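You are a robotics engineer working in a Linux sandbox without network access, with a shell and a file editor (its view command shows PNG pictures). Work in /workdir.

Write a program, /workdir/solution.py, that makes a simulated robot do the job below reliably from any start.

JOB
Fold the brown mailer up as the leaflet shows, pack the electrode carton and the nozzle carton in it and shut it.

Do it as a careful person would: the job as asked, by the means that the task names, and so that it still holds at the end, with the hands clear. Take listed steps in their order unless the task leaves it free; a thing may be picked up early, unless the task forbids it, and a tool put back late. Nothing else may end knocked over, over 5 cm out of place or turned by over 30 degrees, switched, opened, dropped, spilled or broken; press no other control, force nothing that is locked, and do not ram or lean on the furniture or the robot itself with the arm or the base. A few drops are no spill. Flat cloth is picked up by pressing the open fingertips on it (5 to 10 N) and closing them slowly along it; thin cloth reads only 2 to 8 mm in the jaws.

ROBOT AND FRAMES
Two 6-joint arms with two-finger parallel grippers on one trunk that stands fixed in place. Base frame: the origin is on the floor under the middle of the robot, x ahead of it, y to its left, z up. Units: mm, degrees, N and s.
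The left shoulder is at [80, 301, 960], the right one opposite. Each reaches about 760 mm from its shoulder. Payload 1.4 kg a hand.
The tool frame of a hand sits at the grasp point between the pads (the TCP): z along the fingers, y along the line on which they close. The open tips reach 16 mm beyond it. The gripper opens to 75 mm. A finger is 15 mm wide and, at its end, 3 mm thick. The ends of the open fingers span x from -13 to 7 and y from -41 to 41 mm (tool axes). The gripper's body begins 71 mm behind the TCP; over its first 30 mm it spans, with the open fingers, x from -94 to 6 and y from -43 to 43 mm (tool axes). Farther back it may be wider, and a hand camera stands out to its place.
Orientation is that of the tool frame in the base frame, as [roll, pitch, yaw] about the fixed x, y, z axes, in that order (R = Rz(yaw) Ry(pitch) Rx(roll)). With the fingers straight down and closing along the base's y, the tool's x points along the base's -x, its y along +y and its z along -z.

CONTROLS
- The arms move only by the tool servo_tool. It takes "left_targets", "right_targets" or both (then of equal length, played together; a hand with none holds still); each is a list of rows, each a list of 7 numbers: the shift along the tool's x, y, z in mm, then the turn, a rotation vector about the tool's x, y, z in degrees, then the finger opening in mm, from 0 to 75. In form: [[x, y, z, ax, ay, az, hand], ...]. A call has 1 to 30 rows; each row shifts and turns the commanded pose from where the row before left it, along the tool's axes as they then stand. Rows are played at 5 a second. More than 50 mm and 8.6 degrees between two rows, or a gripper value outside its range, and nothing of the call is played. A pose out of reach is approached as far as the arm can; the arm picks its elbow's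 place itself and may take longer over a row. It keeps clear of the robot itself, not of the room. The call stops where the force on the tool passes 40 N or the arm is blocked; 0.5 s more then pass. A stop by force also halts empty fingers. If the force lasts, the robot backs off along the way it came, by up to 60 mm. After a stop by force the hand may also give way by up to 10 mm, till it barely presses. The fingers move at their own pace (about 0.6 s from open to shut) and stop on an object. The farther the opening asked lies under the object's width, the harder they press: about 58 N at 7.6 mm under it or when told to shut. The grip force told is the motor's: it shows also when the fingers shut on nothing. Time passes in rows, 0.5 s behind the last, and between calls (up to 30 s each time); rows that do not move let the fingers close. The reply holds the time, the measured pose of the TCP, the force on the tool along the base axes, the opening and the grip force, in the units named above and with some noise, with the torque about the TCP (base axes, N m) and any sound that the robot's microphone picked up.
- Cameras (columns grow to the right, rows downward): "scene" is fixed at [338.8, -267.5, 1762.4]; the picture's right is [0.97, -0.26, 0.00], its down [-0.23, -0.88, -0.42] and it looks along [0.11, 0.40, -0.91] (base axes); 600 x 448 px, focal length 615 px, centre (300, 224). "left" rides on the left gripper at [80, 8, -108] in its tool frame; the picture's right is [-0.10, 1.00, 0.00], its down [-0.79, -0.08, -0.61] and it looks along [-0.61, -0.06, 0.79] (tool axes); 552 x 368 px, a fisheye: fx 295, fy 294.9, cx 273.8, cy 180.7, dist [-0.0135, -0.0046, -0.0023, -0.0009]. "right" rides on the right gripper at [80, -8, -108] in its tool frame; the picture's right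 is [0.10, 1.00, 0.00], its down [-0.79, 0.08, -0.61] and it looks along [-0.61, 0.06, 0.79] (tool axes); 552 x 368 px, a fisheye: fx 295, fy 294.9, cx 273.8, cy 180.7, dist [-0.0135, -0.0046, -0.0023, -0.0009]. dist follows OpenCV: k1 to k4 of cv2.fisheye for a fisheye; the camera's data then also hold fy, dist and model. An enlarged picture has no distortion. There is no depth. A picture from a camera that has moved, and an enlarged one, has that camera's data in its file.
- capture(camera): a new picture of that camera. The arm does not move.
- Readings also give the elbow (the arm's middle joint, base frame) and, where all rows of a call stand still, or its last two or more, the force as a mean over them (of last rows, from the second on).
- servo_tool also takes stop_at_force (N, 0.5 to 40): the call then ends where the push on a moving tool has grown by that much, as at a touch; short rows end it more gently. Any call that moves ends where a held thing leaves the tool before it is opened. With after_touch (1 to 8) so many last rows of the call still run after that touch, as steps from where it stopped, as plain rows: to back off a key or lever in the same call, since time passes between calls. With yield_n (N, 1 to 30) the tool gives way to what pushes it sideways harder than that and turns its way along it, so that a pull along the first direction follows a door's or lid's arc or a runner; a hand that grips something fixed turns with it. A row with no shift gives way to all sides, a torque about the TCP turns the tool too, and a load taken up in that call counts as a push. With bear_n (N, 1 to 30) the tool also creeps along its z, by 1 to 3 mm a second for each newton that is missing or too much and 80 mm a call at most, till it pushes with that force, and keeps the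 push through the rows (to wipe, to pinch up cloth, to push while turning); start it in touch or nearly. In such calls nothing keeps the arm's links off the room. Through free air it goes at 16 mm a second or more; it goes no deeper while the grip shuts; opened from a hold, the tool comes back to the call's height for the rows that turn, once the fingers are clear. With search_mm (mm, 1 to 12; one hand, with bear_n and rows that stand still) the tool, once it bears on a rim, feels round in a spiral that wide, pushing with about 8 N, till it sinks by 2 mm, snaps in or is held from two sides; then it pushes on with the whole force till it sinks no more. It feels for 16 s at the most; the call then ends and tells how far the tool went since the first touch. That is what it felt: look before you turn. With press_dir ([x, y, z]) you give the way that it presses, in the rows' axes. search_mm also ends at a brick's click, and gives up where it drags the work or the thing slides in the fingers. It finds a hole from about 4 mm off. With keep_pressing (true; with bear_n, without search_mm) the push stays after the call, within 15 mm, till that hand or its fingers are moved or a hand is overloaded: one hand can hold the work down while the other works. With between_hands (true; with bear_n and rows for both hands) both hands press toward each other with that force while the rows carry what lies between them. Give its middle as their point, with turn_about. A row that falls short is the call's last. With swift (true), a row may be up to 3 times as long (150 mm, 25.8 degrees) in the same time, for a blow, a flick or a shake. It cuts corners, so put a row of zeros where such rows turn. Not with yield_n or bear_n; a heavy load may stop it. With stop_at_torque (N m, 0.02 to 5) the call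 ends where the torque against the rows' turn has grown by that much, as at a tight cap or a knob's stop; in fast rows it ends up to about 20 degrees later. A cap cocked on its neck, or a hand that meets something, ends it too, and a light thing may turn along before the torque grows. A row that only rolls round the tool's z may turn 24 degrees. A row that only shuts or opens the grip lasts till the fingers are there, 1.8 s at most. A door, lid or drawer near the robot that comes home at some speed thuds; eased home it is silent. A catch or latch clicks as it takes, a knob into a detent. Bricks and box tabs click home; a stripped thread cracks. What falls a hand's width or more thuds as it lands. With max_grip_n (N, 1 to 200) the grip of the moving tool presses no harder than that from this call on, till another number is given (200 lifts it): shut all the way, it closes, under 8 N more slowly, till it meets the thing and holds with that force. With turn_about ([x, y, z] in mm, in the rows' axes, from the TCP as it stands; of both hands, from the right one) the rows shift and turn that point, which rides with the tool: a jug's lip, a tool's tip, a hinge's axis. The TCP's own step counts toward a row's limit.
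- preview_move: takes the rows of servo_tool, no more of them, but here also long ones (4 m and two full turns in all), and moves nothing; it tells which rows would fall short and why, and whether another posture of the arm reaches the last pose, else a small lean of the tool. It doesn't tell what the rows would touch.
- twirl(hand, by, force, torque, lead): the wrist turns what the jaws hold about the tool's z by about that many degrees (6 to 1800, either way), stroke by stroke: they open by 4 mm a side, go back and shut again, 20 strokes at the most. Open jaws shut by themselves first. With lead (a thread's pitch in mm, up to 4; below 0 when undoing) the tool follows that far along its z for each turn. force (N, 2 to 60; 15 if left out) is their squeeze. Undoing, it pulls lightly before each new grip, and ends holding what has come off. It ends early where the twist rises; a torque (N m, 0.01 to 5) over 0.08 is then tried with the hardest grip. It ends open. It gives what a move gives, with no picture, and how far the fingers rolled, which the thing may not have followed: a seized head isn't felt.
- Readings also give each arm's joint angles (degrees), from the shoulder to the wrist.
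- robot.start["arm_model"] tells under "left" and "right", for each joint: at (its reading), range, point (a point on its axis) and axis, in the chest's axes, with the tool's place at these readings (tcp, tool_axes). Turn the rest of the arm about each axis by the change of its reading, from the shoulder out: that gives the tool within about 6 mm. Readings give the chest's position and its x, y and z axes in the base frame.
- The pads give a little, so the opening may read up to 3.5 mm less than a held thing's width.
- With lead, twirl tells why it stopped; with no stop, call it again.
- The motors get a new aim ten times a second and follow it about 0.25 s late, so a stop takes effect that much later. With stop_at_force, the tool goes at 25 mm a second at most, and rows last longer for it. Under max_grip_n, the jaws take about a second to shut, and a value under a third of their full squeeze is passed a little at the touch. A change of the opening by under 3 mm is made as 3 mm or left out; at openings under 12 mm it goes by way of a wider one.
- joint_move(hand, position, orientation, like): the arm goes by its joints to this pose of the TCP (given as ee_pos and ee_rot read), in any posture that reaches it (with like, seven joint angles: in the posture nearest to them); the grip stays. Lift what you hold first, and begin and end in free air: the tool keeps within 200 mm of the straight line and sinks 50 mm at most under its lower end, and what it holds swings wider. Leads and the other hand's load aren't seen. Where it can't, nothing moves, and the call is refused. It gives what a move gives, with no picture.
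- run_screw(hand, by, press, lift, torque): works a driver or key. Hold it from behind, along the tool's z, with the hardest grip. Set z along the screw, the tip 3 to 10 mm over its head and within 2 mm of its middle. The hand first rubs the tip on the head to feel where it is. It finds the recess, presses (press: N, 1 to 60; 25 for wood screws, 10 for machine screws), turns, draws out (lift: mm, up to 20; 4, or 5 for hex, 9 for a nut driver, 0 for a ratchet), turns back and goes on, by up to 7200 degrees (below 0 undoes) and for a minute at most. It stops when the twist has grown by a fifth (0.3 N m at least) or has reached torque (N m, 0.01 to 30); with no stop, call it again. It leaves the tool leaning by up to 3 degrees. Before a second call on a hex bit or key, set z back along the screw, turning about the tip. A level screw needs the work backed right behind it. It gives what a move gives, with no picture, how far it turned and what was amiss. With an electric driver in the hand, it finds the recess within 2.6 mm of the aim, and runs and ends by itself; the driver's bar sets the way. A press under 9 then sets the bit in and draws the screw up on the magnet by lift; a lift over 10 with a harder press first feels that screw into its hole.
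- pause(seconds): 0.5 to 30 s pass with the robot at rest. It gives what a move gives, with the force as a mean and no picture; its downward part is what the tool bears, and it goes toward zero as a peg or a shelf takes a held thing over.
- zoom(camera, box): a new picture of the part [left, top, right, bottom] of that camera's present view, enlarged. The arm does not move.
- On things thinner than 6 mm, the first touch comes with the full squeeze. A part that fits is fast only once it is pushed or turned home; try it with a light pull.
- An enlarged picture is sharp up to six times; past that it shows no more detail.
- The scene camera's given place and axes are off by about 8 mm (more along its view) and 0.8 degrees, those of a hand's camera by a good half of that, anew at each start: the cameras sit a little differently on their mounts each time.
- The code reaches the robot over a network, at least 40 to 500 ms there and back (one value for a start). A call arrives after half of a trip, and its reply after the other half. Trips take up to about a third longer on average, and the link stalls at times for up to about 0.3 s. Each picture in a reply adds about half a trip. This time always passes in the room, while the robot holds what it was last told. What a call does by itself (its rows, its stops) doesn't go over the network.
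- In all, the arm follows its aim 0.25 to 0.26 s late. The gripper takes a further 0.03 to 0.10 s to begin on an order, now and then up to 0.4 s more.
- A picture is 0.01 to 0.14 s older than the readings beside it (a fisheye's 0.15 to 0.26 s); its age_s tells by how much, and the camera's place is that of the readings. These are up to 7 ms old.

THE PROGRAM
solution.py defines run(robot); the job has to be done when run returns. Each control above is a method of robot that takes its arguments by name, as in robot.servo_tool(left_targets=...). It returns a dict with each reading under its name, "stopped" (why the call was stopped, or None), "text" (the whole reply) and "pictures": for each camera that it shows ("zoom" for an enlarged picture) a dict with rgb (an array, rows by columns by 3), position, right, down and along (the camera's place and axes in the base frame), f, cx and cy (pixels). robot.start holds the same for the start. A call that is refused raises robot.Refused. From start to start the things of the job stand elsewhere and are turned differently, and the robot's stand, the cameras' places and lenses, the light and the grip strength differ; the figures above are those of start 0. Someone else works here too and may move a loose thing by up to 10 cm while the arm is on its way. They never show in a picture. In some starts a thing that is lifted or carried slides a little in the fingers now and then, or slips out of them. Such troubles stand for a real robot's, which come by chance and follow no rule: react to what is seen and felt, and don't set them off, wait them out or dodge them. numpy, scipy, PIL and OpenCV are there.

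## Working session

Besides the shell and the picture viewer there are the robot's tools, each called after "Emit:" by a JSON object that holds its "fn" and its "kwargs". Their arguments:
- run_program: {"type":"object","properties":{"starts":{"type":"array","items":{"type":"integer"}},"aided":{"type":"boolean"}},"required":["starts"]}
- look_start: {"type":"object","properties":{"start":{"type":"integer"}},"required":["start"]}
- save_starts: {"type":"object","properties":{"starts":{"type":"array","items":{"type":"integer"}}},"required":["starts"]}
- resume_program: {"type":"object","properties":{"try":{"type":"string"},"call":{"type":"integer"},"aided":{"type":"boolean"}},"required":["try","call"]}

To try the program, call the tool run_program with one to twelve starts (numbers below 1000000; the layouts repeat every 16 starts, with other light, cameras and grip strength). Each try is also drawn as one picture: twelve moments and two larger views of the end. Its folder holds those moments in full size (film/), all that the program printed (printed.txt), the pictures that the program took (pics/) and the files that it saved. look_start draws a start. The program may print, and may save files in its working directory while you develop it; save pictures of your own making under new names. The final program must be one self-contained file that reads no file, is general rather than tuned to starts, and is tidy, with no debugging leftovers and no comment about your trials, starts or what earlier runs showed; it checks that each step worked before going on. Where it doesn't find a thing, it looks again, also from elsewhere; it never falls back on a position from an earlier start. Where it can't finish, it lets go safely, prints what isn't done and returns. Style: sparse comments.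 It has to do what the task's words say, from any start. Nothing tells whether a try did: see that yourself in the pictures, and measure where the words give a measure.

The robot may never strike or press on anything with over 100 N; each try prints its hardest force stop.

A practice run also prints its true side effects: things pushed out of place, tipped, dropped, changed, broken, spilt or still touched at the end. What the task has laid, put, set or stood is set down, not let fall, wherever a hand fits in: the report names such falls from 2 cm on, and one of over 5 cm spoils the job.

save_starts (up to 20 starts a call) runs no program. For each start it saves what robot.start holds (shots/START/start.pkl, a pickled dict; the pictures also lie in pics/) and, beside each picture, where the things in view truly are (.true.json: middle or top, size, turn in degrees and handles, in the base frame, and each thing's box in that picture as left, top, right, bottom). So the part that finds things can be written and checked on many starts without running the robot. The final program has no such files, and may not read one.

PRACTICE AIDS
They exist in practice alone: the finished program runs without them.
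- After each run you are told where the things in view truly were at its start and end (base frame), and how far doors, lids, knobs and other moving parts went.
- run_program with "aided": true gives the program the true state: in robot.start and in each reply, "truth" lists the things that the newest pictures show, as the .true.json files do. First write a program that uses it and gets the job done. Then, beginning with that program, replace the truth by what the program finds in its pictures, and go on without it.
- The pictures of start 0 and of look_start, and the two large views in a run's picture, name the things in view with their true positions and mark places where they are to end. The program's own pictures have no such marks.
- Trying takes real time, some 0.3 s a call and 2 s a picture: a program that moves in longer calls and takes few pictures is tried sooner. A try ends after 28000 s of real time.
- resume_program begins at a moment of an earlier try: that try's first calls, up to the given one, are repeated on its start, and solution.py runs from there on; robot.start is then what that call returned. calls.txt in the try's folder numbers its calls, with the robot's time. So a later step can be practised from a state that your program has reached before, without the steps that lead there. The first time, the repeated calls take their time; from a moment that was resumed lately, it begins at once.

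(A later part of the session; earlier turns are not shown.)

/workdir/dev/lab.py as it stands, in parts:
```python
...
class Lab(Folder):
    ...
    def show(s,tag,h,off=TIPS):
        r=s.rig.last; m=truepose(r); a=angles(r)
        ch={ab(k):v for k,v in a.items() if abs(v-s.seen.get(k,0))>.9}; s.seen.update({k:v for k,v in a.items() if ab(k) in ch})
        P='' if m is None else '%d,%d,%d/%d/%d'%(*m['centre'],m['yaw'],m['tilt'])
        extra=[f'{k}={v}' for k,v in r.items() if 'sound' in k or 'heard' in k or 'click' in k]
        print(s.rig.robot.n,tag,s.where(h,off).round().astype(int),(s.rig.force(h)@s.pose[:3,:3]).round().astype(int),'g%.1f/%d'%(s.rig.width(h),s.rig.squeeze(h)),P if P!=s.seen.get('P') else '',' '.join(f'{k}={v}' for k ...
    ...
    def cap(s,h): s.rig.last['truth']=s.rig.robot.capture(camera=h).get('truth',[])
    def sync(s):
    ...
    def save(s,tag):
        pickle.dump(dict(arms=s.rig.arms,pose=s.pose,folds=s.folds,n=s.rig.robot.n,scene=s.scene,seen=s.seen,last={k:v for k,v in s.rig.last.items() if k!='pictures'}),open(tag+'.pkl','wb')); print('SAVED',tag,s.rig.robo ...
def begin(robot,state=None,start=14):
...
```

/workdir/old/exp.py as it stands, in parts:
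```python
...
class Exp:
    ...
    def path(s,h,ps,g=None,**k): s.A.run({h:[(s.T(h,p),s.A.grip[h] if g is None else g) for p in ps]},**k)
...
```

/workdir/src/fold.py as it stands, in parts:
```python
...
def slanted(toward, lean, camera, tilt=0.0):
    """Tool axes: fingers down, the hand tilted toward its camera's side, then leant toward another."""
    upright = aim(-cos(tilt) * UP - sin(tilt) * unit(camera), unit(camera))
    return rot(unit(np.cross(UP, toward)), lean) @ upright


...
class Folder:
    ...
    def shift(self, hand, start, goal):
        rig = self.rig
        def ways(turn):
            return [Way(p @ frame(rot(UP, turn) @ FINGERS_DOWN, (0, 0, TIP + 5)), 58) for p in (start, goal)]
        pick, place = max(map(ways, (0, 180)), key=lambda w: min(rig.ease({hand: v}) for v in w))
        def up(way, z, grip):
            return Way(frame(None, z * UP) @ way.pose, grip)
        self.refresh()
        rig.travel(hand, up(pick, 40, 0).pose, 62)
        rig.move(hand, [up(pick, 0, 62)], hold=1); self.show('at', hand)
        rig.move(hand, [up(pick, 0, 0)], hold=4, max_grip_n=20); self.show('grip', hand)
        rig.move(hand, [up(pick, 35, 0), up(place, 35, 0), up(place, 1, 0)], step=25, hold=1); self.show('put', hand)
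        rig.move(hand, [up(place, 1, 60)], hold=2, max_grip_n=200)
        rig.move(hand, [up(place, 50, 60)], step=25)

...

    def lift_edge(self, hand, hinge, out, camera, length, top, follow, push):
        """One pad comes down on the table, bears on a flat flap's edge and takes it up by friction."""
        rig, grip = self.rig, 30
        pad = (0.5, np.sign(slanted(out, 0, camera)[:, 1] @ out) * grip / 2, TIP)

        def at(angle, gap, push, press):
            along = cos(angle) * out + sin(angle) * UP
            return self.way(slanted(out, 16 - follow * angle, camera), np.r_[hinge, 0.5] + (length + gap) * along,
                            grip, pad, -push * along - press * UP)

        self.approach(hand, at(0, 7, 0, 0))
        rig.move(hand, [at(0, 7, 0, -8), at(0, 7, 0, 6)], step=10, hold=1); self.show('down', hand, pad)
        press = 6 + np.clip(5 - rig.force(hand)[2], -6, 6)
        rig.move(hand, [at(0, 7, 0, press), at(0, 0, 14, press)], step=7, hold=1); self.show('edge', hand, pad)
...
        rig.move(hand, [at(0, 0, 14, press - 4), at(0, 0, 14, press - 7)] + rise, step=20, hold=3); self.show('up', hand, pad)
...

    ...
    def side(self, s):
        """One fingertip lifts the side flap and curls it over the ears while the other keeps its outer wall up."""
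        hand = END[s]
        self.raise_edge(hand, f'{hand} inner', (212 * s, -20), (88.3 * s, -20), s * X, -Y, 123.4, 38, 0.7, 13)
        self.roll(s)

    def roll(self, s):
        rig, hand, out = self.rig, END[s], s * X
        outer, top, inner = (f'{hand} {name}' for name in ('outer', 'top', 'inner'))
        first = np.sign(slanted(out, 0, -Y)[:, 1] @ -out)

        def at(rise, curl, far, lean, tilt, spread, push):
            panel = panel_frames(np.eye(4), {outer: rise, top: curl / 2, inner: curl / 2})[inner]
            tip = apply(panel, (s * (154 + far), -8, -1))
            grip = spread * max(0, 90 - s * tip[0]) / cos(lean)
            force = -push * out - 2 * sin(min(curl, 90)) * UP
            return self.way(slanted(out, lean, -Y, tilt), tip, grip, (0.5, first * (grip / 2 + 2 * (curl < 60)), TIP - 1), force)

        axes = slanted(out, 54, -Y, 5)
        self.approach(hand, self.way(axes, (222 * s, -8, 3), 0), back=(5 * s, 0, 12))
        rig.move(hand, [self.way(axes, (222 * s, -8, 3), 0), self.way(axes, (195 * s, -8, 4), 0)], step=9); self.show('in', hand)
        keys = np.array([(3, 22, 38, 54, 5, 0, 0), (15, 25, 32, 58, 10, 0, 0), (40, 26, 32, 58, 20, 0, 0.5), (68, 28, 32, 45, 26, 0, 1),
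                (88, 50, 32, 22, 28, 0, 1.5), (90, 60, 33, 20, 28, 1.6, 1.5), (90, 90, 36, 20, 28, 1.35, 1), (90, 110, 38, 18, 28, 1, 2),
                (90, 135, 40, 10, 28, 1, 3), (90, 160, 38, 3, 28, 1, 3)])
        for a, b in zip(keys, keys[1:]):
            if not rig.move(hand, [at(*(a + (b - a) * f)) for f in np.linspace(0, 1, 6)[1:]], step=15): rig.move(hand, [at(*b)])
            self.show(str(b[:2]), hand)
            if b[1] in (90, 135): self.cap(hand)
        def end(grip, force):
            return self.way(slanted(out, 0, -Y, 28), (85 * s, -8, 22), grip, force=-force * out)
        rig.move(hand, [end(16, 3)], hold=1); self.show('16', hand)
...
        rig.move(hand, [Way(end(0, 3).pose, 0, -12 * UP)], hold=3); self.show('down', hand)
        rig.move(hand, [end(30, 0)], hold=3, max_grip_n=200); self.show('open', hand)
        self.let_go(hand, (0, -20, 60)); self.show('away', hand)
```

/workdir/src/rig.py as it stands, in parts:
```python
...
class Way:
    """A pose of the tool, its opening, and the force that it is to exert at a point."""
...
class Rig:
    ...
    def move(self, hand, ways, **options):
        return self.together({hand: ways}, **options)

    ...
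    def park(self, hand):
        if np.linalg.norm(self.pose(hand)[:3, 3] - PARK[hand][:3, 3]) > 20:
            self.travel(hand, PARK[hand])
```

Emit:
{"fn": "resume_program", "kwargs": {"try": "044_start14", "call": 93, "aided": true}}

```text
start 14: the program ran to its end; ended at 348 s after 63 calls; force stops 0; side effects: sp box is still touched; picture: runs/048_start14/film.png
truly, at the start (base frame, mm): brown mailer middle [374.0, 60.0, 741.0], turned -86.0 degrees; electrode carton middle [340.0, 415.0, 748.0], turned 61.0 degrees; brown mailer inside top [378.0, 61.0, 743.0], turned -86.0 degrees; nozzle carton middle [440.0, -198.0, 748.0], turned 62.0 degrees; brown mailer left wall top middle [362.0, 211.0, 741.0], turned to -0.0 degrees (shut 90.0, open 0.0); brown mailer left outer wall middle [365.0, 178.0, 741.0], turned to -0.0 degrees (shut 90.0, open 0.0); brown mailer right front ear middle [303.0, -53.0, 741.0], turned to -0.0 degrees (shut 90.0, open 0.0); brown mailer left inner wall middle [360.0, 243.0, 741.0], turned to -0.0 degrees (shut 90.0, open 0.0); brown mailer left front ear middle [286.0, 161.0, 741.0], turned to -0.0 degrees (shut 90.0, open 0.0); brown mailer left back ear middle [445.0, 174.0, 741.0], turned to 0.0 degrees (shut 90.0, open 0.0); brown mailer front wall middle [293.0, 54.0, 741.0], turned to 0.0 degrees (shut 90.0, open 0.0); brown mailer right outer wall middle [383.0, -57.0, 741.0], turned to -0.0 degrees (shut 90.0, open 0.0); brown mailer right wall top middle [385.0, -90.0, 741.0], turned to -0.0 degrees (shut 90.0, open 0.0); brown mailer right inner wall middle [388.0, -122.0, 741.0], turned to -0.0 degrees (shut 90.0, open 0.0); brown mailer back wall middle [455.0, 67.0, 741.0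], turned to -0.0 degrees (shut 90.0, open 0.0); brown mailer left lid wing middle [526.0, 171.0, 741.0], turned to 0.0 degrees (shut 90.0, open 0.0)
truly, at the end (base frame, mm): brown mailer middle [407.0, 0.0, 741.0], turned -89.0 degrees; electrode carton middle [340.0, 415.0, 748.0], turned 61.0 degrees; nozzle carton middle [401.0, -374.0, 748.0], turned 0.0 degrees; brown mailer right front ear middle [377.0, -88.0, 772.0], turned to 84.5 degrees (shut 90.0, open 0.0); brown mailer right back ear middle [443.0, -86.0, 773.0], turned to 87.1 degrees (shut 90.0, open 0.0); brown mailer front wall middle [353.0, -1.0, 771.0], turned to 84.5 degrees (shut 90.0, open 0.0); brown mailer right outer wall middle [410.0, -118.0, 742.0], turned to 0.4 degrees (shut 90.0, open 0.0); brown mailer back wall middle [464.0, 1.0, 771.0], turned to 80.7 degrees (shut 90.0, open 0.0); brown mailer right wall top middle [410.0, -151.0, 742.0], turned to 0.1 degrees (shut 90.0, open 0.0); brown mailer lid middle [478.0, 1.0, 849.0], turned to -1.6 degrees (shut 90.0, open 0.0); brown mailer right lid wing middle [480.0, -97.0, 849.0], turned to 0.4 degrees (shut 90.0, open 0.0); brown mailer left front ear middle [374.0, 86.0, 772.0], turned to 86.2 degrees (shut 90.0, open 0.0); brown mailer right inner wall middle [411.0, -183.0, 742.0], turned to -0.1 degrees (shut 90.0, open 0.0); brown mailer left back ear middle [439.0, 86.0, 773.0], turned to 88.4 degrees (shut 90.0, open 0.0); brown mailer left outer wall middle [405.0, 106.0, 765.0], turned to 51.7 degrees (shut 90.0, open 0.0); brown mailer left inner wall middle [405.0, 100.0, 808.0], turned to 71.0 degrees (shut 90.0, open 0.0)
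truly, parts that move: brown mailer left wall top turns from 90 (shut) to 0 (open) degrees: -0 at the start, -0 to 58.8 on the way, 30.7 at the end; brown mailer left outer wall turns from 90 (shut) to 0 (open) degrees: -0 at the start, -0 to 90.5 on the way, 51.7 at the end; brown mailer right front ear turns from 90 (shut) to 0 (open) degrees: -0 at the start, -39.2 to 148 on the way, 84.5 at the end; brown mailer left inner wall turns from 90 (shut) to 0 (open) degrees: -0 at the start, -0 to 129.6 on the way, 71 at the end; brown mailer left front ear turns from 90 (shut) to 0 (open) degrees: -0 at the start, -39.2 to 150.9 on the way, 86.2 at the end; brown mailer left back ear turns from 90 (shut) to 0 (open) degrees: 0 at the start, -37.7 to 154.5 on the way, 88.4 at the end; brown mailer front wall turns from 90 (shut) to 0 (open) degrees: 0 at the start, 0 to 93.6 on the way, 84.5 at the end; brown mailer right outer wall turns from 90 (shut) to 0 (open) degrees: -0 at the start, -0 to 0.4 on the way, 0.4 at the end
95 hold [-42 -12   1] [-3 -4 28] g0.0/45 401,0,741/-89/0 
96 hold [-40 -10   5] [-5 -5 27] g0.0/45  
97 hold [-39  -9   6] [-4 -4 18] g0.0/45  
98 hold [-39 -10   5] [-4 -4 24] g0.0/45 401,0,741/-90/0 
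101 top [56 34 19] [ 1 -2  2] g0.0/45 402,0,741/-90/0 Rbe=152.7 back=79.7
102 off [105  22  16] [ 0 -1 -1] g0.0/45  Rbe=87.3
107 top [ 57 -28  16] [1 0 1] g0.0/44 404,0,741/-89/0 Rfe=148.0 front=84.1
108 off [104 -18  16] [ 0  2 -1] g0.0/45  Rfe=84.7
110 ears [-40 -11   5] [-4 -3 21] g0.0/44  
114 hold [ 42 -12   1] [ 5 -4 29] g0.0/45  
115 hold [ 41 -10   3] [ 5 -4 19] g0.0/45  
116 hold [ 41 -11   3] [ 4 -5 25] g0.0/45  
117 hold [ 41 -10   3] [ 4 -5 21] g0.0/45  
120 top [-54  33  18] [-1 -1  1] g0.0/45  Lbe=154.5 back=81.3
121 off [-104   21   15] [ 1 -1 -1] g0.0/45  Lbe=88.4
126 top [-56 -31  15] [-1  0  1] g0.0/45 406,0,741/-90/0 Lfe=150.9
127 off [-105  -19   15] [ 0  2 -2] g0.0/45  Lfe=86.2
129 ears [-127  -22   31] [ 0  2 -1] g0.0/45  
SAVED ears 129
131 down [-217  -20    1] [0 0 3] g30.0/0  
132 edge [-206  -21    1] [-11   1   5] g30.5/3  
133 up [-155  -14   71] [-1 -2  0] g30.0/0 408,0,741/-91/0 back=80.3 Linner=17.8
134 off [-215  -20   41] [1 3 0] g30.0/0  
edge at [-209.5  -20.    18.7]
137 in [-194   -7    4] [-2  1 -1] g0.0/45  Ltop=1.8
138 [15. 25.] [-178   -7   34] [-2  0 -3] g0.0/45 409,0,741/-91/0 Linner=28.9 Ltop=7.6 Louter=7.7
139 [40. 26.] [-153   -7   70] [-2  2 -3] g0.0/45  Linner=34.1 Ltop=10.7 Louter=32.1
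140 [68. 28.] [-110   -7   94] [-1  2  0] g0.0/45  Louter=63.1
141 [88. 50.] [-65  -8  90] [-3 -2  1] g0.0/45  Linner=38.0 Ltop=12.9 Lfe=90.1 Louter=90.4 Lbe=90.2
142 [90. 60.] [-75  -7  80] [1 1 2] g55.6/0  Linner=47.1 Ltop=17.0
143 [90. 90.] [-71  -8  60] [0 1 3] g61.8/0  Linner=72.9
145 [ 90. 110.] [-66  -8  48] [-3 -2  4] g46.2/1  Linner=96.7 Ltop=15.6
146 [ 90. 135.] [-69  -6  35] [-3 -1  3] g37.0/1  Linner=121.5 Ltop=14.4
148 [ 90. 160.] [-76  -6  30] [-2 -1  5] g22.1/5  Linner=129.6 Ltop=27.4
INTERRUPTED stopped in row 2 (left hand): the held thing left the tool; the commanded pose is now the measured one []
149 16 [-81  -5  30] [0 0 0] g14.9/4  Linner=124.5 Ltop=44.5
150 shut [-83  -6  27] [-4 -3 11] g8.1/40  Linner=122.1 Ltop=57.2
152 down [-86  -7  23] [-3 -7 27] g8.4/41  Linner=120.7 Ltop=58.8
153 open [-82  -9  20] [ 1  0 -1] g30.2/0 410,1,741/-91/0 Louter=89.5 Linner=114.9 Ltop=46.7 Lbe=89.3
154 away [-82 -28  79] [ 1  2 -1] g30.2/0 407,0,741/-89/0 Linner=74.0 Ltop=30.7 Lfe=86.3 Louter=60.9
SAVED side1 156
[]
```

```bash
cd /workdir; python3 - <<'E'
s=open('src/fold.py').read()
s=s.replace("def lift_edge(self, hand, hinge, out, camera, length, top, follow, push):","def lift_edge(self, hand, hinge, out, camera, length, top, follow, push, grip=30, tilt=0):")
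s=s.replace("        rig, grip = self.rig, 30\n        pad","        rig = self.rig\n        pad").replace("slanted(out, 16 - follow * angle, camera)","slanted(out, 16 - follow * angle, camera, tilt)")
s=s.replace("123.4, 38, 0.7, 13)","123.4, 32, 0, 12, 66, 12)")
s=s.replace("rig.move(hand, [end(0, 3)], hold=6, max_grip_n=40); self.show('shut', hand); self.cap(hand)\n        rig.move(hand, [Way(end(0, 3).pose, 0, -12 * UP)], hold=3); self.show('down', hand)",
"rig.move(hand, [end(0, 3)], hold=6, max_grip_n=12); self.show('shut', hand)\n        rig.move(hand, [end(0, 3)], hold=6, max_grip_n=35); self.show('shut', hand); self.cap(hand)")
open('src/fold.py','w').write(s)
E
cat > solution.py <<'E'
import sys; sys.path.insert(0,'/workdir/dev')
from lab import *
def run(robot):
    J=begin(robot,'/workdir/runs/048_start14/ears.pkl'); rig=J.rig; L,R=HANDS
    J.side(-1); rig.park(L); J.sync(); J.save('side1'); print(rig.sounds)
E
python3 dev/dry.py 14 2>&1 | grep -v "^[0-9]* hold" | head -12
```

```text
131 down [-219  -20    1] [0 0 0] g66.0/0  
132 edge [-212  -20    1] [0 0 0] g66.0/0  
133 up [-193  -20   66] [0 0 0] g66.0/0  
134 off [-219  -20   34] [0 0 0] g66.0/0  
edge at [-210.3  -20.    15.5]
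DRY: {'left inner': -2}
137 in [-195   -8    4] [0 0 0] g0.0/0  
DRY: {'left inner': 2}
138 [15. 25.] [-178   -8   36] [0 0 0] g0.0/0  
139 [40. 26.] [-153   -8   71] [0 0 0] g0.0/0  
140 [68. 28.] [-111   -8   93] [0 0 0] g0.0/0  
141 [88. 50.] [-67  -8  88] [0 0 0] g0.0/0  
```

Emit:
{"fn": "resume_program", "kwargs": {"try": "048_start14", "call": 129, "aided": true}}

```text
start 14: the program ran to its end; ended at 361 s after 33 calls; force stops 0; side effects: sp box is still touched; picture: runs/049_start14/film.png
truly, at the start (base frame, mm): brown mailer middle [374.0, 60.0, 741.0], turned -86.0 degrees; electrode carton middle [340.0, 415.0, 748.0], turned 61.0 degrees; brown mailer inside top [378.0, 61.0, 743.0], turned -86.0 degrees; nozzle carton middle [440.0, -198.0, 748.0], turned 62.0 degrees; brown mailer left wall top middle [362.0, 211.0, 741.0], turned to -0.0 degrees (shut 90.0, open 0.0); brown mailer left outer wall middle [365.0, 178.0, 741.0], turned to -0.0 degrees (shut 90.0, open 0.0); brown mailer right front ear middle [303.0, -53.0, 741.0], turned to -0.0 degrees (shut 90.0, open 0.0); brown mailer left inner wall middle [360.0, 243.0, 741.0], turned to -0.0 degrees (shut 90.0, open 0.0); brown mailer left front ear middle [286.0, 161.0, 741.0], turned to -0.0 degrees (shut 90.0, open 0.0); brown mailer left back ear middle [445.0, 174.0, 741.0], turned to 0.0 degrees (shut 90.0, open 0.0); brown mailer front wall middle [293.0, 54.0, 741.0], turned to 0.0 degrees (shut 90.0, open 0.0); brown mailer right outer wall middle [383.0, -57.0, 741.0], turned to -0.0 degrees (shut 90.0, open 0.0); brown mailer right wall top middle [385.0, -90.0, 741.0], turned to -0.0 degrees (shut 90.0, open 0.0); brown mailer right inner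 wall middle [388.0, -122.0, 741.0], turned to -0.0 degrees (shut 90.0, open 0.0); brown mailer back wall middle [455.0, 67.0, 741.0], turned to -0.0 degrees (shut 90.0, open 0.0); brown mailer left lid wing middle [526.0, 171.0, 741.0], turned to 0.0 degrees (shut 90.0, open 0.0)
truly, at the end (base frame, mm): brown mailer middle [407.0, 1.0, 741.0], turned -89.0 degrees; electrode carton middle [340.0, 415.0, 748.0], turned 61.0 degrees; nozzle carton middle [401.0, -374.0, 748.0], turned 0.0 degrees; brown mailer right front ear middle [376.0, -87.0, 772.0], turned to 84.6 degrees (shut 90.0, open 0.0); brown mailer right back ear middle [441.0, -85.0, 772.0], turned to 87.1 degrees (shut 90.0, open 0.0); brown mailer front wall middle [353.0, 0.0, 771.0], turned to 84.3 degrees (shut 90.0, open 0.0); brown mailer right outer wall middle [409.0, -117.0, 742.0], turned to 0.2 degrees (shut 90.0, open 0.0); brown mailer back wall middle [462.0, 1.0, 771.0], turned to 83.5 degrees (shut 90.0, open 0.0); brown mailer right wall top middle [409.0, -150.0, 742.0], turned to 0.1 degrees (shut 90.0, open 0.0); brown mailer lid middle [473.0, 1.0, 850.0], turned to -1.7 degrees (shut 90.0, open 0.0); brown mailer right lid wing middle [474.0, -97.0, 850.0], turned to 0.4 degrees (shut 90.0, open 0.0); brown mailer left front ear middle [375.0, 87.0, 772.0], turned to 86.2 degrees (shut 90.0, open 0.0); brown mailer right inner wall middle [409.0, -182.0, 742.0], turned to -0.1 degrees (shut 90.0, open 0.0); brown mailer left outer wall middle [406.0, 108.0, 764.0], turned to 50.6 degrees (shut 90.0, open 0.0); brown mailer left inner wall middle [407.0, 102.0, 810.0], turned to 46.3 degrees (shut 90.0, open 0.0); brown mailer left wall top middle [406.0, 126.0, 791.0], turned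 to 48.4 degrees (shut 90.0, open 0.0)
truly, parts that move: brown mailer left wall top turns from 90 (shut) to 0 (open) degrees: -0 at the start, -0 to 89 on the way, 48.4 at the end; brown mailer left outer wall turns from 90 (shut) to 0 (open) degrees: -0 at the start, -0 to 90.6 on the way, 50.6 at the end; brown mailer right front ear turns from 90 (shut) to 0 (open) degrees: -0 at the start, -39.2 to 148 on the way, 84.6 at the end; brown mailer left inner wall turns from 90 (shut) to 0 (open) degrees: -0 at the start, -0 to 85.3 on the way, 46.3 at the end; brown mailer left front ear turns from 90 (shut) to 0 (open) degrees: -0 at the start, -39.2 to 150.9 on the way, 86.2 at the end; brown mailer left back ear turns from 90 (shut) to 0 (open) degrees: 0 at the start, -37.7 to 154.5 on the way, 88.4 at the end; brown mailer front wall turns from 90 (shut) to 0 (open) degrees: 0 at the start, 0 to 93.6 on the way, 84.3 at the end; brown mailer right outer wall turns from 90 (shut) to 0 (open) degrees: -0 at the start, -0 to 0.2 on the way, 0.2 at the end
131 down [-217  -20    2] [0 1 8] g65.9/0  
132 edge [-206  -20    3] [-11  -1   4] g66.7/4  
133 up [-173  -21   67] [ 0  0 -2] g65.9/0  Ltop=7.9
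134 off [-216  -19   35] [1 1 0] g65.9/0 407,0,741/-90/0 
edge at [-211.6  -20.     9.2]
137 down [-217  -19    2] [ 1 -1  7] g65.6/0  
138 edge [-204  -21    3] [-11   2   5] g66.4/3  
139 up [-175  -20   67] [-1  2 -1] g65.9/0  Linner=12.4 Ltop=27.1 Louter=19.6
140 off [-217  -19   36] [1 2 0] g65.9/0 407,0,741/-89/0 Linner=3.0 Ltop=11.3 Louter=5.5
edge at [-208.5  -20.    27.3]
143 in [-193   -8    4] [-1  2 -2] g0.0/41  Linner=2.0 Ltop=9.7
144 [15. 25.] [-177   -6   34] [-2  2 -1] g0.0/41 407,1,741/-89/0 Linner=6.9 Ltop=18.3 Louter=13.3
145 [40. 26.] [-153   -7   68] [-2  1 -1] g0.0/41  Ltop=20.8 Louter=37.1
146 [68. 28.] [-110   -8   92] [ 0  1 -2] g0.0/41  Louter=68.7
147 [88. 50.] [-68  -8  88] [-3 -2  1] g0.0/41  Linner=13.0 Ltop=32.7 Lfe=91.6 Louter=90.6 Lbe=91.1
148 [90. 60.] [-76  -6  79] [ 0 -1  2] g55.4/0  Linner=14.0 Ltop=47.7
149 [90. 90.] [-72  -7  59] [-1  0  2] g61.6/0  Ltop=71.6 Lfe=89.9 Lbe=89.9
151 [ 90. 110.] [-67  -7  47] [-2 -2  5] g45.6/0  Ltop=79.6 Linner=29.6
152 [ 90. 135.] [-69  -6  35] [-3  0  1] g40.0/0  Linner=48.1 Ltop=84.5 back=82.8
154 [ 90. 160.] [-76  -7  28] [-4 -2  4] g22.4/2  Linner=70.9 Ltop=89.0
155 16 [-78  -6  28] [-6 -4  9] g18.9/37 407,1,741/-90/0 Linner=78.0 Ltop=85.6
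156 shut [-78  -6  28] [-4 -2  9] g19.2/13 407,0,741/-90/0 Linner=79.4 Ltop=84.6
157 shut [-79  -6  28] [-6 -4 10] g17.6/32  Linner=85.1 Lfe=92.7 Ltop=80.6 Lbe=92.3
159 open [-80  -5  25] [1 0 2] g29.7/0  Linner=76.9 Louter=88.3 Lfe=89.2 Lbe=89.1
160 away [-77 -23  86] [ 0  0 -2] g29.4/0 407,1,741/-89/0 Linner=46.8 Lfe=86.3 Ltop=49.4 Louter=55.3
SAVED side1 162
[]
```

```bash
cd /workdir; ls; ls src dev runs | head -120; wc -l src/*.py dev/*.py; cat solution.py
```

```text
dev
geo.py
mont.py
old
pics
rect.py
runs
shots
solution.py
src
start0
v
dev:
__pycache__
blank.py
cal14.pkl
cal4.pkl
calib0.py
dry.py
feas.py
lab.py
o_ear.py
o_ear2.py
opt.py
t_cal.py
t_cal2.py

runs:
002_start8
003_start4
004_start15
005_start4
006_start14
007_start14
008_start14
009_start14
010_start14
011_start14
012_start14
013_start14
014_start14
015_start14
016_start14
017_start14
018_start14
019_start14
020_start14
021_start14
022_start14
023_start14
024_start14
025_start14
026_start14
027_start14
028_start14
029_start14
030_start14
031_start14
032_start14
033_start14
034_start14
035_start14
036_start14
037_start14
038_start14
039_start14
040_start14
041_start14
042_start14
043_start14
044_start14
045_start14
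046_start14
047_start14
048_start14
049_start14

src:
__pycache__
cam.py
fold.py
kin.py
rig.py
shapes.py
   49 src/cam.py
  296 src/fold.py
  135 src/kin.py
  204 src/rig.py
  152 src/shapes.py
   32 dev/blank.py
   20 dev/calib0.py
   47 dev/dry.py
   34 dev/feas.py
   69 dev/lab.py
   11 dev/o_ear.py
    9 dev/o_ear2.py
   19 dev/opt.py
   54 dev/t_cal.py
   29 dev/t_cal2.py
 1160 total
import sys; sys.path.insert(0,'/workdir/dev')
from lab import *
def run(robot):
    J=begin(robot,'/workdir/runs/048_start14/ears.pkl'); rig=J.rig; L,R=HANDS
    J.side(-1); rig.park(L); J.sync(); J.save('side1'); print(rig.sounds)
```

```bash
cd /workdir; cat src/fold.py
```

```text
from rig import *
import itertools

X, Y = np.array([1.0, 0, 0]), np.array([0, 1.0, 0])
TIPS = (0.5, 0, TIP)
DRAG_SPOTS = np.array(mirrored([(55, -85), (108, -75), (60, 0), (118, -30), (118, 30), (185, 0), (108, 75), (55, 80),
                                (55, 135), (55, 185)]), float)


def sin(deg):
    return np.sin(np.radians(deg))


def cos(deg):
    return np.cos(np.radians(deg))


def slanted(toward, lean, camera, tilt=0.0):
    """Tool axes: fingers down, the hand tilted toward its camera's side, then leant toward another."""
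    upright = aim(-cos(tilt) * UP - sin(tilt) * unit(camera), unit(camera))
    return rot(unit(np.cross(UP, toward)), lean) @ upright


def heading(azimuth, s=1):
    return np.array([s * cos(azimuth), sin(azimuth), 0])


def stance(azimuth, lean, camera, s=1):
    """Tool axes of a hand that leans toward one azimuth with its camera toward another; s = -1 mirrors them."""
    return slanted(heading(azimuth, s), lean, heading(camera, s))


def spring(length, angle):
    """The moment (N mm) of a crease of this length that is bent this far for the first time."""
    return 1.5 * length * np.radians(0.46 * angle + 3)


class Folder:
    def __init__(self, rig):
        self.rig, self.pose, self.folds = rig, None, {}

    def way(self, axes, point, grip, offset=TIPS, force=None):
        """The point `offset` of the tool at a point in the mailer's frame, exerting a force there."""
        pose = self.pose @ frame(axes, np.asarray(point, float) - axes @ offset)
        return Way(pose, grip, None if force is None else self.pose[:3, :3] @ force, apply(self.pose, point))

    def where(self, hand, offset=TIPS):
        return apply(inv(self.pose) @ self.rig.pose(hand), offset)

    def refresh(self):
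        self.rig.things = mailer_points(self.pose, self.folds)

    def approach(self, hand, way, back=(0, 0, 25)):
        self.refresh()
        self.rig.travel(hand, frame(None, self.pose[:3, :3] @ back) @ way.pose, way.grip)

    def behind(self, name, folds, spot, axes, gap=0.0, push=0.0, grip=0.0):
        """The shut fingertips against a panel's outer face, at a spot in the flat blank's coordinates."""
        panel = panel_frames(np.eye(4), {**self.folds, **folds})[name]
        normal = panel[:3, 2]
        reach = (block(-4.5, 5.5, -3, 3, -1, 0) @ axes.T @ normal).max()
        return self.way(axes, apply(panel, (*spot, 0)) - (reach + gap) * normal, grip, force=push * normal)

    def hold_down(self, hand, spot, axes, brace=0 * UP, press=22, grip=0):
        point = np.array([*spot, CARD + 3 * abs(axes[2, 1])])
        if np.linalg.norm(self.where(hand) - point) > 60:
            self.approach(hand, self.way(axes, point, grip))
        self.rig.move(hand, [self.way(axes, point + 6 * UP, grip), self.way(axes, point, grip, force=brace - 0.8 * press * UP)], step=10, hold=1)
        self.show('hold', hand)
        asked = 0.8 * press
        for _ in range(3):
            missing = press - self.rig.force(hand)[2]
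            if abs(missing) < 3:
                break
            asked += missing
            self.rig.move(hand, [self.way(axes, point, grip, force=brace - asked * UP)], hold=2); self.show('hold', hand)
        return asked

    def let_go(self, hand, shift=(0, 0, 30)):
        pose, grip = self.rig.pose(hand), self.rig.arms[hand].grip
        self.rig.move(hand, [Way(frame(None, s) @ pose, grip) for s in (6 * UP, self.pose[:3, :3] @ shift)], step=20)

    def shift(self, hand, start, goal):
        rig = self.rig
        def ways(turn):
            return [Way(p @ frame(rot(UP, turn) @ FINGERS_DOWN, (0, 0, TIP + 5)), 58) for p in (start, goal)]
        pick, place = max(map(ways, (0, 180)), key=lambda w: min(rig.ease({hand: v}) for v in w))
        def up(way, z, grip):
            return Way(frame(None, z * UP) @ way.pose, grip)
        self.refresh()
        rig.travel(hand, up(pick, 40, 0).pose, 62)
        rig.move(hand, [up(pick, 0, 62)], hold=1); self.show('at', hand)
        rig.move(hand, [up(pick, 0, 0)], hold=4, max_grip_n=20); self.show('grip', hand)
        rig.move(hand, [up(pick, 35, 0), up(place, 35, 0), up(place, 1, 0)], step=25, hold=1); self.show('put', hand)
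        rig.move(hand, [up(place, 1, 60)], hold=2, max_grip_n=200)
        rig.move(hand, [up(place, 50, 60)], step=25)

    def slide(self, goal, edge):
        """Both hands bear on the flat blank, far apart, and draw it over the table."""
        rig = self.rig
        path = [between(self.pose, goal, f) for f in np.linspace(0, 1, 9)]

        def ways(spot, axes, poses, height=0.0, press=0.0):
            points = np.array([apply(pose, (*spot, CARD + 1 + height)) for pose in poses])
            steps = np.diff(points, axis=0, prepend=points[:1])
            drag = 0.6 * steps / (np.linalg.norm(steps, axis=1, keepdims=True) + 0.3)
            return [Way(frame(axes, p - axes @ TIPS), 0, press * (d - UP), p) for p, d in zip(points, drag)]

        def choices(hand):
            for spot in DRAG_SPOTS:
                if min(apply(pose, (*spot, 0))[0] for pose in path) > edge + 25:
                    options = [slanted(SIDE[hand] * Y, 10, -X, tilt) for tilt in (-18, -5, 12)]
                    ease, best = max((min(rig.ease({hand: way}) for way in ways(spot, axes, path[::4])), i)
                                     for i, axes in enumerate(options))
                    if ease > 20:
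                        yield [spot, options[best], np.array([apply(pose, (*spot, 0))[1] for pose in path])]

        pairs = [(min((left[2] - right[2]).min(), 170) - 0.2 * abs(np.linalg.norm(left[0] - right[0]) - 230)
                  - 0.15 * np.linalg.norm(left[0] + right[0]), left, right)
                 for left, right in itertools.product(*map(choices, HANDS))]
        score, *pair = max(pairs, key=lambda p: p[0], default=(0, None, None))
        if score < 90:
            return False

        def both(*args):
            return {hand: ways(spot, axes, *args) for hand, (spot, axes, _) in zip(HANDS, pair)}

        print('spots', pair[0][0], pair[1][0], score)
        self.refresh()
        for hand, (way,) in both(path[:1], 25).items():
            rig.travel(hand, way.pose, 0)
        rig.together(both(path[:1], 0, 8), step=9, hold=1); self.show('down', 'left'); self.show('down', 'right')
        for hand, choice in zip(HANDS, pair):
            choice[0] = self.where(hand)[:2]
        rig.together(both(path, 0, 8), step=10, hold=1)
        last = {hand: track[-1] for hand, track in both(path, 0, 8).items()}
        rig.settle(last, (1, 1, 0))
        self.pose = goal; self.show('slid', 'left'); self.show('slid', 'right')
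        rig.together({hand: [Way(frame(None, z * UP) @ rig.pose(hand), 0) for z in (-2, 5, 40)] for hand in HANDS}, step=12)
        self.show('up', 'left')
        return True

    def lift_edge(self, hand, hinge, out, camera, length, top, follow, push, grip=30, tilt=0):
        """One pad comes down on the table, bears on a flat flap's edge and takes it up by friction."""
        rig = self.rig
        pad = (0.5, np.sign(slanted(out, 0, camera)[:, 1] @ out) * grip / 2, TIP)

        def at(angle, gap, push, press):
            along = cos(angle) * out + sin(angle) * UP
            return self.way(slanted(out, 16 - follow * angle, camera, tilt), np.r_[hinge, 0.5] + (length + gap) * along,
                            grip, pad, -push * along - press * UP)

        self.approach(hand, at(0, 7, 0, 0))
        rig.move(hand, [at(0, 7, 0, -8), at(0, 7, 0, 6)], step=10, hold=1); self.show('down', hand, pad)
        press = 6 + np.clip(5 - rig.force(hand)[2], -6, 6)
        rig.move(hand, [at(0, 7, 0, press), at(0, 0, 14, press)], step=7, hold=1); self.show('edge', hand, pad)
        rise = [at(a, 0, np.interp(a, (3, 18), (14, push)), -1) for a in np.linspace(0, top, 23)[1:]]
        rig.move(hand, [at(0, 0, 14, press - 4), at(0, 0, 14, press - 7)] + rise, step=20, hold=3); self.show('up', hand, pad)
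        rig.move(hand, [at(0.8 * top, 0, 6, 0), at(0.5 * top, 0, 2, 0), at(0.45 * top, 12, 0, 0)], step=12); self.show('off', hand, pad)

    def raise_edge(self, hand, name, point, *args):
        for attempt in range(4):
            held = self.lift_edge(hand, *args)
            self.sync()
            print('edge at', apply(panel_frames(np.eye(4), self.folds)[name], (*point, 0)))
            if apply(panel_frames(np.eye(4), self.folds)[name], (*point, 0))[2] >= 10:
                return
        raise Trouble(f'the {name} does not come up')

    def push_wall(self, hand, name, out, lead):
        """Shut fingertips lift a wall from behind, crease it nearly flat and let it come back upright."""
        rig = self.rig

        def at(angle, gap=0.0, load=1.0):
            axes = slanted(out, np.interp(angle, (25, 40, 90, 140, 170), lead), -X)
            return self.behind(name, {name: angle}, (18, out[1] * 98.5), axes, gap, load * spring(170, angle) / 47)

        rig.move(hand, [at(a) for a in range(34, 171, 8)], step=9, hold=2); self.zoom(); self.show('top', hand); self.show('top', OTHER[hand])
        rig.robot.pause(seconds=6)
        rig.move(hand, [at(a, load=max(0, a - 100) / 70) for a in range(170, 89, -10)] + [at(88, 8, 0)], step=12); self.show('off', hand)
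        self.folds[name] = 100
        self.let_go(hand, 25 * out + 15 * UP)

    def back_wall(self):
        rig, (left, right) = self.rig, HANDS
        self.hold_down(right, (18, -22), slanted(-Y, 50, -X))
        self.raise_edge(left, 'tuck', (18, 262), (18, 51.5), Y, -X, 210.7, 35, 0.8, 9)

        def under(y, z, lean):
            return self.way(slanted(Y, lean, -X), (18, 51.5 + y, z), 0)

        self.approach(left, under(224, 3, 52), back=(0, 5, 12))
        rig.move(left, [under(224, 3, 52), under(194, 4, 52)], step=12); self.show('in', left)
        rig.move(left, [under(186, 35, 62), under(170, 75, 72), under(143, 110, 74)], step=12); self.show('lift', left)
        rig.move(left, [under(128, 88, 74), under(88, 52, 73)], step=12, hold=1); self.show('half', left)
        rig.move(left, [under(102 * cos(a), 102 * sin(a), 70) for a in range(40, 91, 10)], step=12, hold=3); self.show('arc', left)
        rig.move(left, [under(102 * cos(a), 102 * sin(a), 70) for a in range(80, 39, -10)] + [under(50, 20, 70)], step=16); self.show('deep', left)

        self.push_wall(left, 'back', Y, (70, 70, 55, 40, 25))
        self.let_go(right, (0, -20, 50))
        self.folds['lid'] = -15
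        self.sync()

    def front_wall(self):
        rig, (left, right) = self.rig, HANDS
        axes, upright = slanted(-Y, 54, -X), slanted(-Y, 1, -X, 16)
        self.approach(right, self.way(slanted(-Y, 16, -X), (25, -175, 30), 0))
        self.approach(left, self.way(upright, (18, -25, 5), 0))
        self.hold_down(left, (18, 20), upright, -7 * Y)
        self.raise_edge(right, 'front', (25, -111), (25, -51.5), -Y, -X, 59.5, 38, 0, 22)
        self.approach(right, self.way(axes, (18, -122, 3), 0), back=(0, -5, 12))
        rig.move(right, [self.way(axes, (18, -122, 3), 0), self.way(axes, (18, -96, 4), 0)], step=9, hold=1); self.show('in', right)
        self.push_wall(right, 'front', -Y, (56, 58, 56, 58, 61))
        self.folds['back'] = 88
        self.let_go(left, (0, -15, 70))

    def carry(self, hand, poses):
        """Takes the mailer by its front wall through these poses."""
        rig, angle = self.rig, self.folds['front']
        wall = panel_frames(np.eye(4), self.folds)['front']

        def ease(axes, point):
            held = inv(self.pose) @ self.way(axes, point, 0).pose
            return min(rig.ease({hand: Way(frame(None, 30 * UP) @ pose @ held, 0)}) for pose in [self.pose] + poses)

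        axes, point = max(((slanted(-Y, 84 - angle, -X, tilt), apply(wall, (x, -87, CARD / 2)))
                           for tilt in (0, 10, 20) for x in (-25, -45, -62)), key=lambda option: ease(*option))
        print('carry', point, ease(axes, point))
        self.approach(hand, self.way(axes, point, 34), back=-38 * axes[:, 2])
        rig.move(hand, [self.way(axes, point, 34)], hold=1)
        rig.move(hand, [self.way(axes, point, 0)], hold=2, max_grip_n=30); self.show('pinch', hand)
        held = inv(self.pose) @ rig.pose(hand)
        rig.move(hand, [Way(frame(None, 3 * UP) @ pose @ held, 0) for pose in [self.pose] + poses], step=15, turn=5); self.show('carried', hand)
        rig.move(hand, [Way(poses[-1] @ held, 0)], hold=1)
        rig.settle({hand: Way(poses[-1] @ held, 0)}, (1, 1, 0))
        self.pose = planar(*(rig.pose(hand) @ inv(held))[:2, 3], yaw_of(rig.pose(hand) @ inv(held)))
        rig.move(hand, [Way(self.pose @ held, 30)], hold=2, max_grip_n=200); self.show('set', hand)
        self.let_go(hand, -45 * axes[:, 2])

    def hold_floor(self, s):
        """The hand opposite to the end s bears on the floor."""
        self.hold_down(END[-s], (-38 * s, -5), stance(205, 30, 195, s))

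    def ear(self, s, wall):
        rig, hand, name = self.rig, END[s], f'{END[s]} {wall} ear'
        first, last, y = {'back': ((-15, 52, -120), (-40, 52, -135), 1), 'front': ((0, 35, -130), (20, 35, -145), -1)}[wall]

        def at(angle, gap=0.0, load=1.0, height=None):
            axes = stance(*(first + np.subtract(last, first) * angle / 135), s)
            height = height or np.interp(angle, (-20, 30, 85, 148), (20, 32, 34, 11))
            return self.behind(name, {name: angle, wall: np.interp(angle, (0, 90), (self.folds[wall], 90))},
                               (120 * s, (51.5 + height) * y), axes, gap, load * spring(54, max(0, angle)) / 35)

        begin = int(self.folds.get(name, 0))
        gap = 12 - 0.2 * min(0, begin)
        self.approach(hand, at(begin, gap, 0), back=(30 * s, 0, 12))
        rig.move(hand, [at(begin, gap, 0)] + [at(a) for a in range(begin, 147, 12)] + [at(148)], step=10, hold=15); self.show('top', hand)
        rig.move(hand, [at(a, 0, max(0, a - 85) / 60, 10) for a in range(145, 80, -15)] + [at(78, 8, 0, 12)], step=12); self.show('off', hand)
        self.folds[name] = 86
        self.let_go(hand, (25 * s, 0, 15))

    def side(self, s):
        """One fingertip lifts the side flap and curls it over the ears while the other keeps its outer wall up."""
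        hand = END[s]
        self.raise_edge(hand, f'{hand} inner', (212 * s, -20), (88.3 * s, -20), s * X, -Y, 123.4, 32, 0, 12, 66, 12)
        self.roll(s)

    def roll(self, s):
        rig, hand, out = self.rig, END[s], s * X
        outer, top, inner = (f'{hand} {name}' for name in ('outer', 'top', 'inner'))
        first = np.sign(slanted(out, 0, -Y)[:, 1] @ -out)

        def at(rise, curl, far, lean, tilt, spread, push):
            panel = panel_frames(np.eye(4), {outer: rise, top: curl / 2, inner: curl / 2})[inner]
            tip = apply(panel, (s * (154 + far), -8, -1))
            grip = spread * max(0, 90 - s * tip[0]) / cos(lean)
            force = -push * out - 2 * sin(min(curl, 90)) * UP
            return self.way(slanted(out, lean, -Y, tilt), tip, grip, (0.5, first * (grip / 2 + 2 * (curl < 60)), TIP - 1), force)

        axes = slanted(out, 54, -Y, 5)
        self.approach(hand, self.way(axes, (222 * s, -8, 3), 0), back=(5 * s, 0, 12))
        rig.move(hand, [self.way(axes, (222 * s, -8, 3), 0), self.way(axes, (195 * s, -8, 4), 0)], step=9); self.show('in', hand)
        keys = np.array([(3, 22, 38, 54, 5, 0, 0), (15, 25, 32, 58, 10, 0, 0), (40, 26, 32, 58, 20, 0, 0.5), (68, 28, 32, 45, 26, 0, 1),
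                (88, 50, 32, 22, 28, 0, 1.5), (90, 60, 33, 20, 28, 1.6, 1.5), (90, 90, 36, 20, 28, 1.35, 1), (90, 110, 38, 18, 28, 1, 2),
                (90, 135, 40, 10, 28, 1, 3), (90, 160, 38, 3, 28, 1, 3)])
        for a, b in zip(keys, keys[1:]):
            if not rig.move(hand, [at(*(a + (b - a) * f)) for f in np.linspace(0, 1, 6)[1:]], step=15): rig.move(hand, [at(*b)])
            self.show(str(b[:2]), hand)
            if b[1] in (90, 135): self.cap(hand)
        def end(grip, force):
            return self.way(slanted(out, 0, -Y, 28), (85 * s, -8, 22), grip, force=-force * out)
        rig.move(hand, [end(16, 3)], hold=1); self.show('16', hand)
        rig.move(hand, [end(0, 3)], hold=6, max_grip_n=12); self.show('shut', hand)
        rig.move(hand, [end(0, 3)], hold=6, max_grip_n=35); self.show('shut', hand); self.cap(hand)
        rig.move(hand, [end(30, 0)], hold=3, max_grip_n=200); self.show('open', hand)
        self.let_go(hand, (0, -20, 60)); self.show('away', hand)
```

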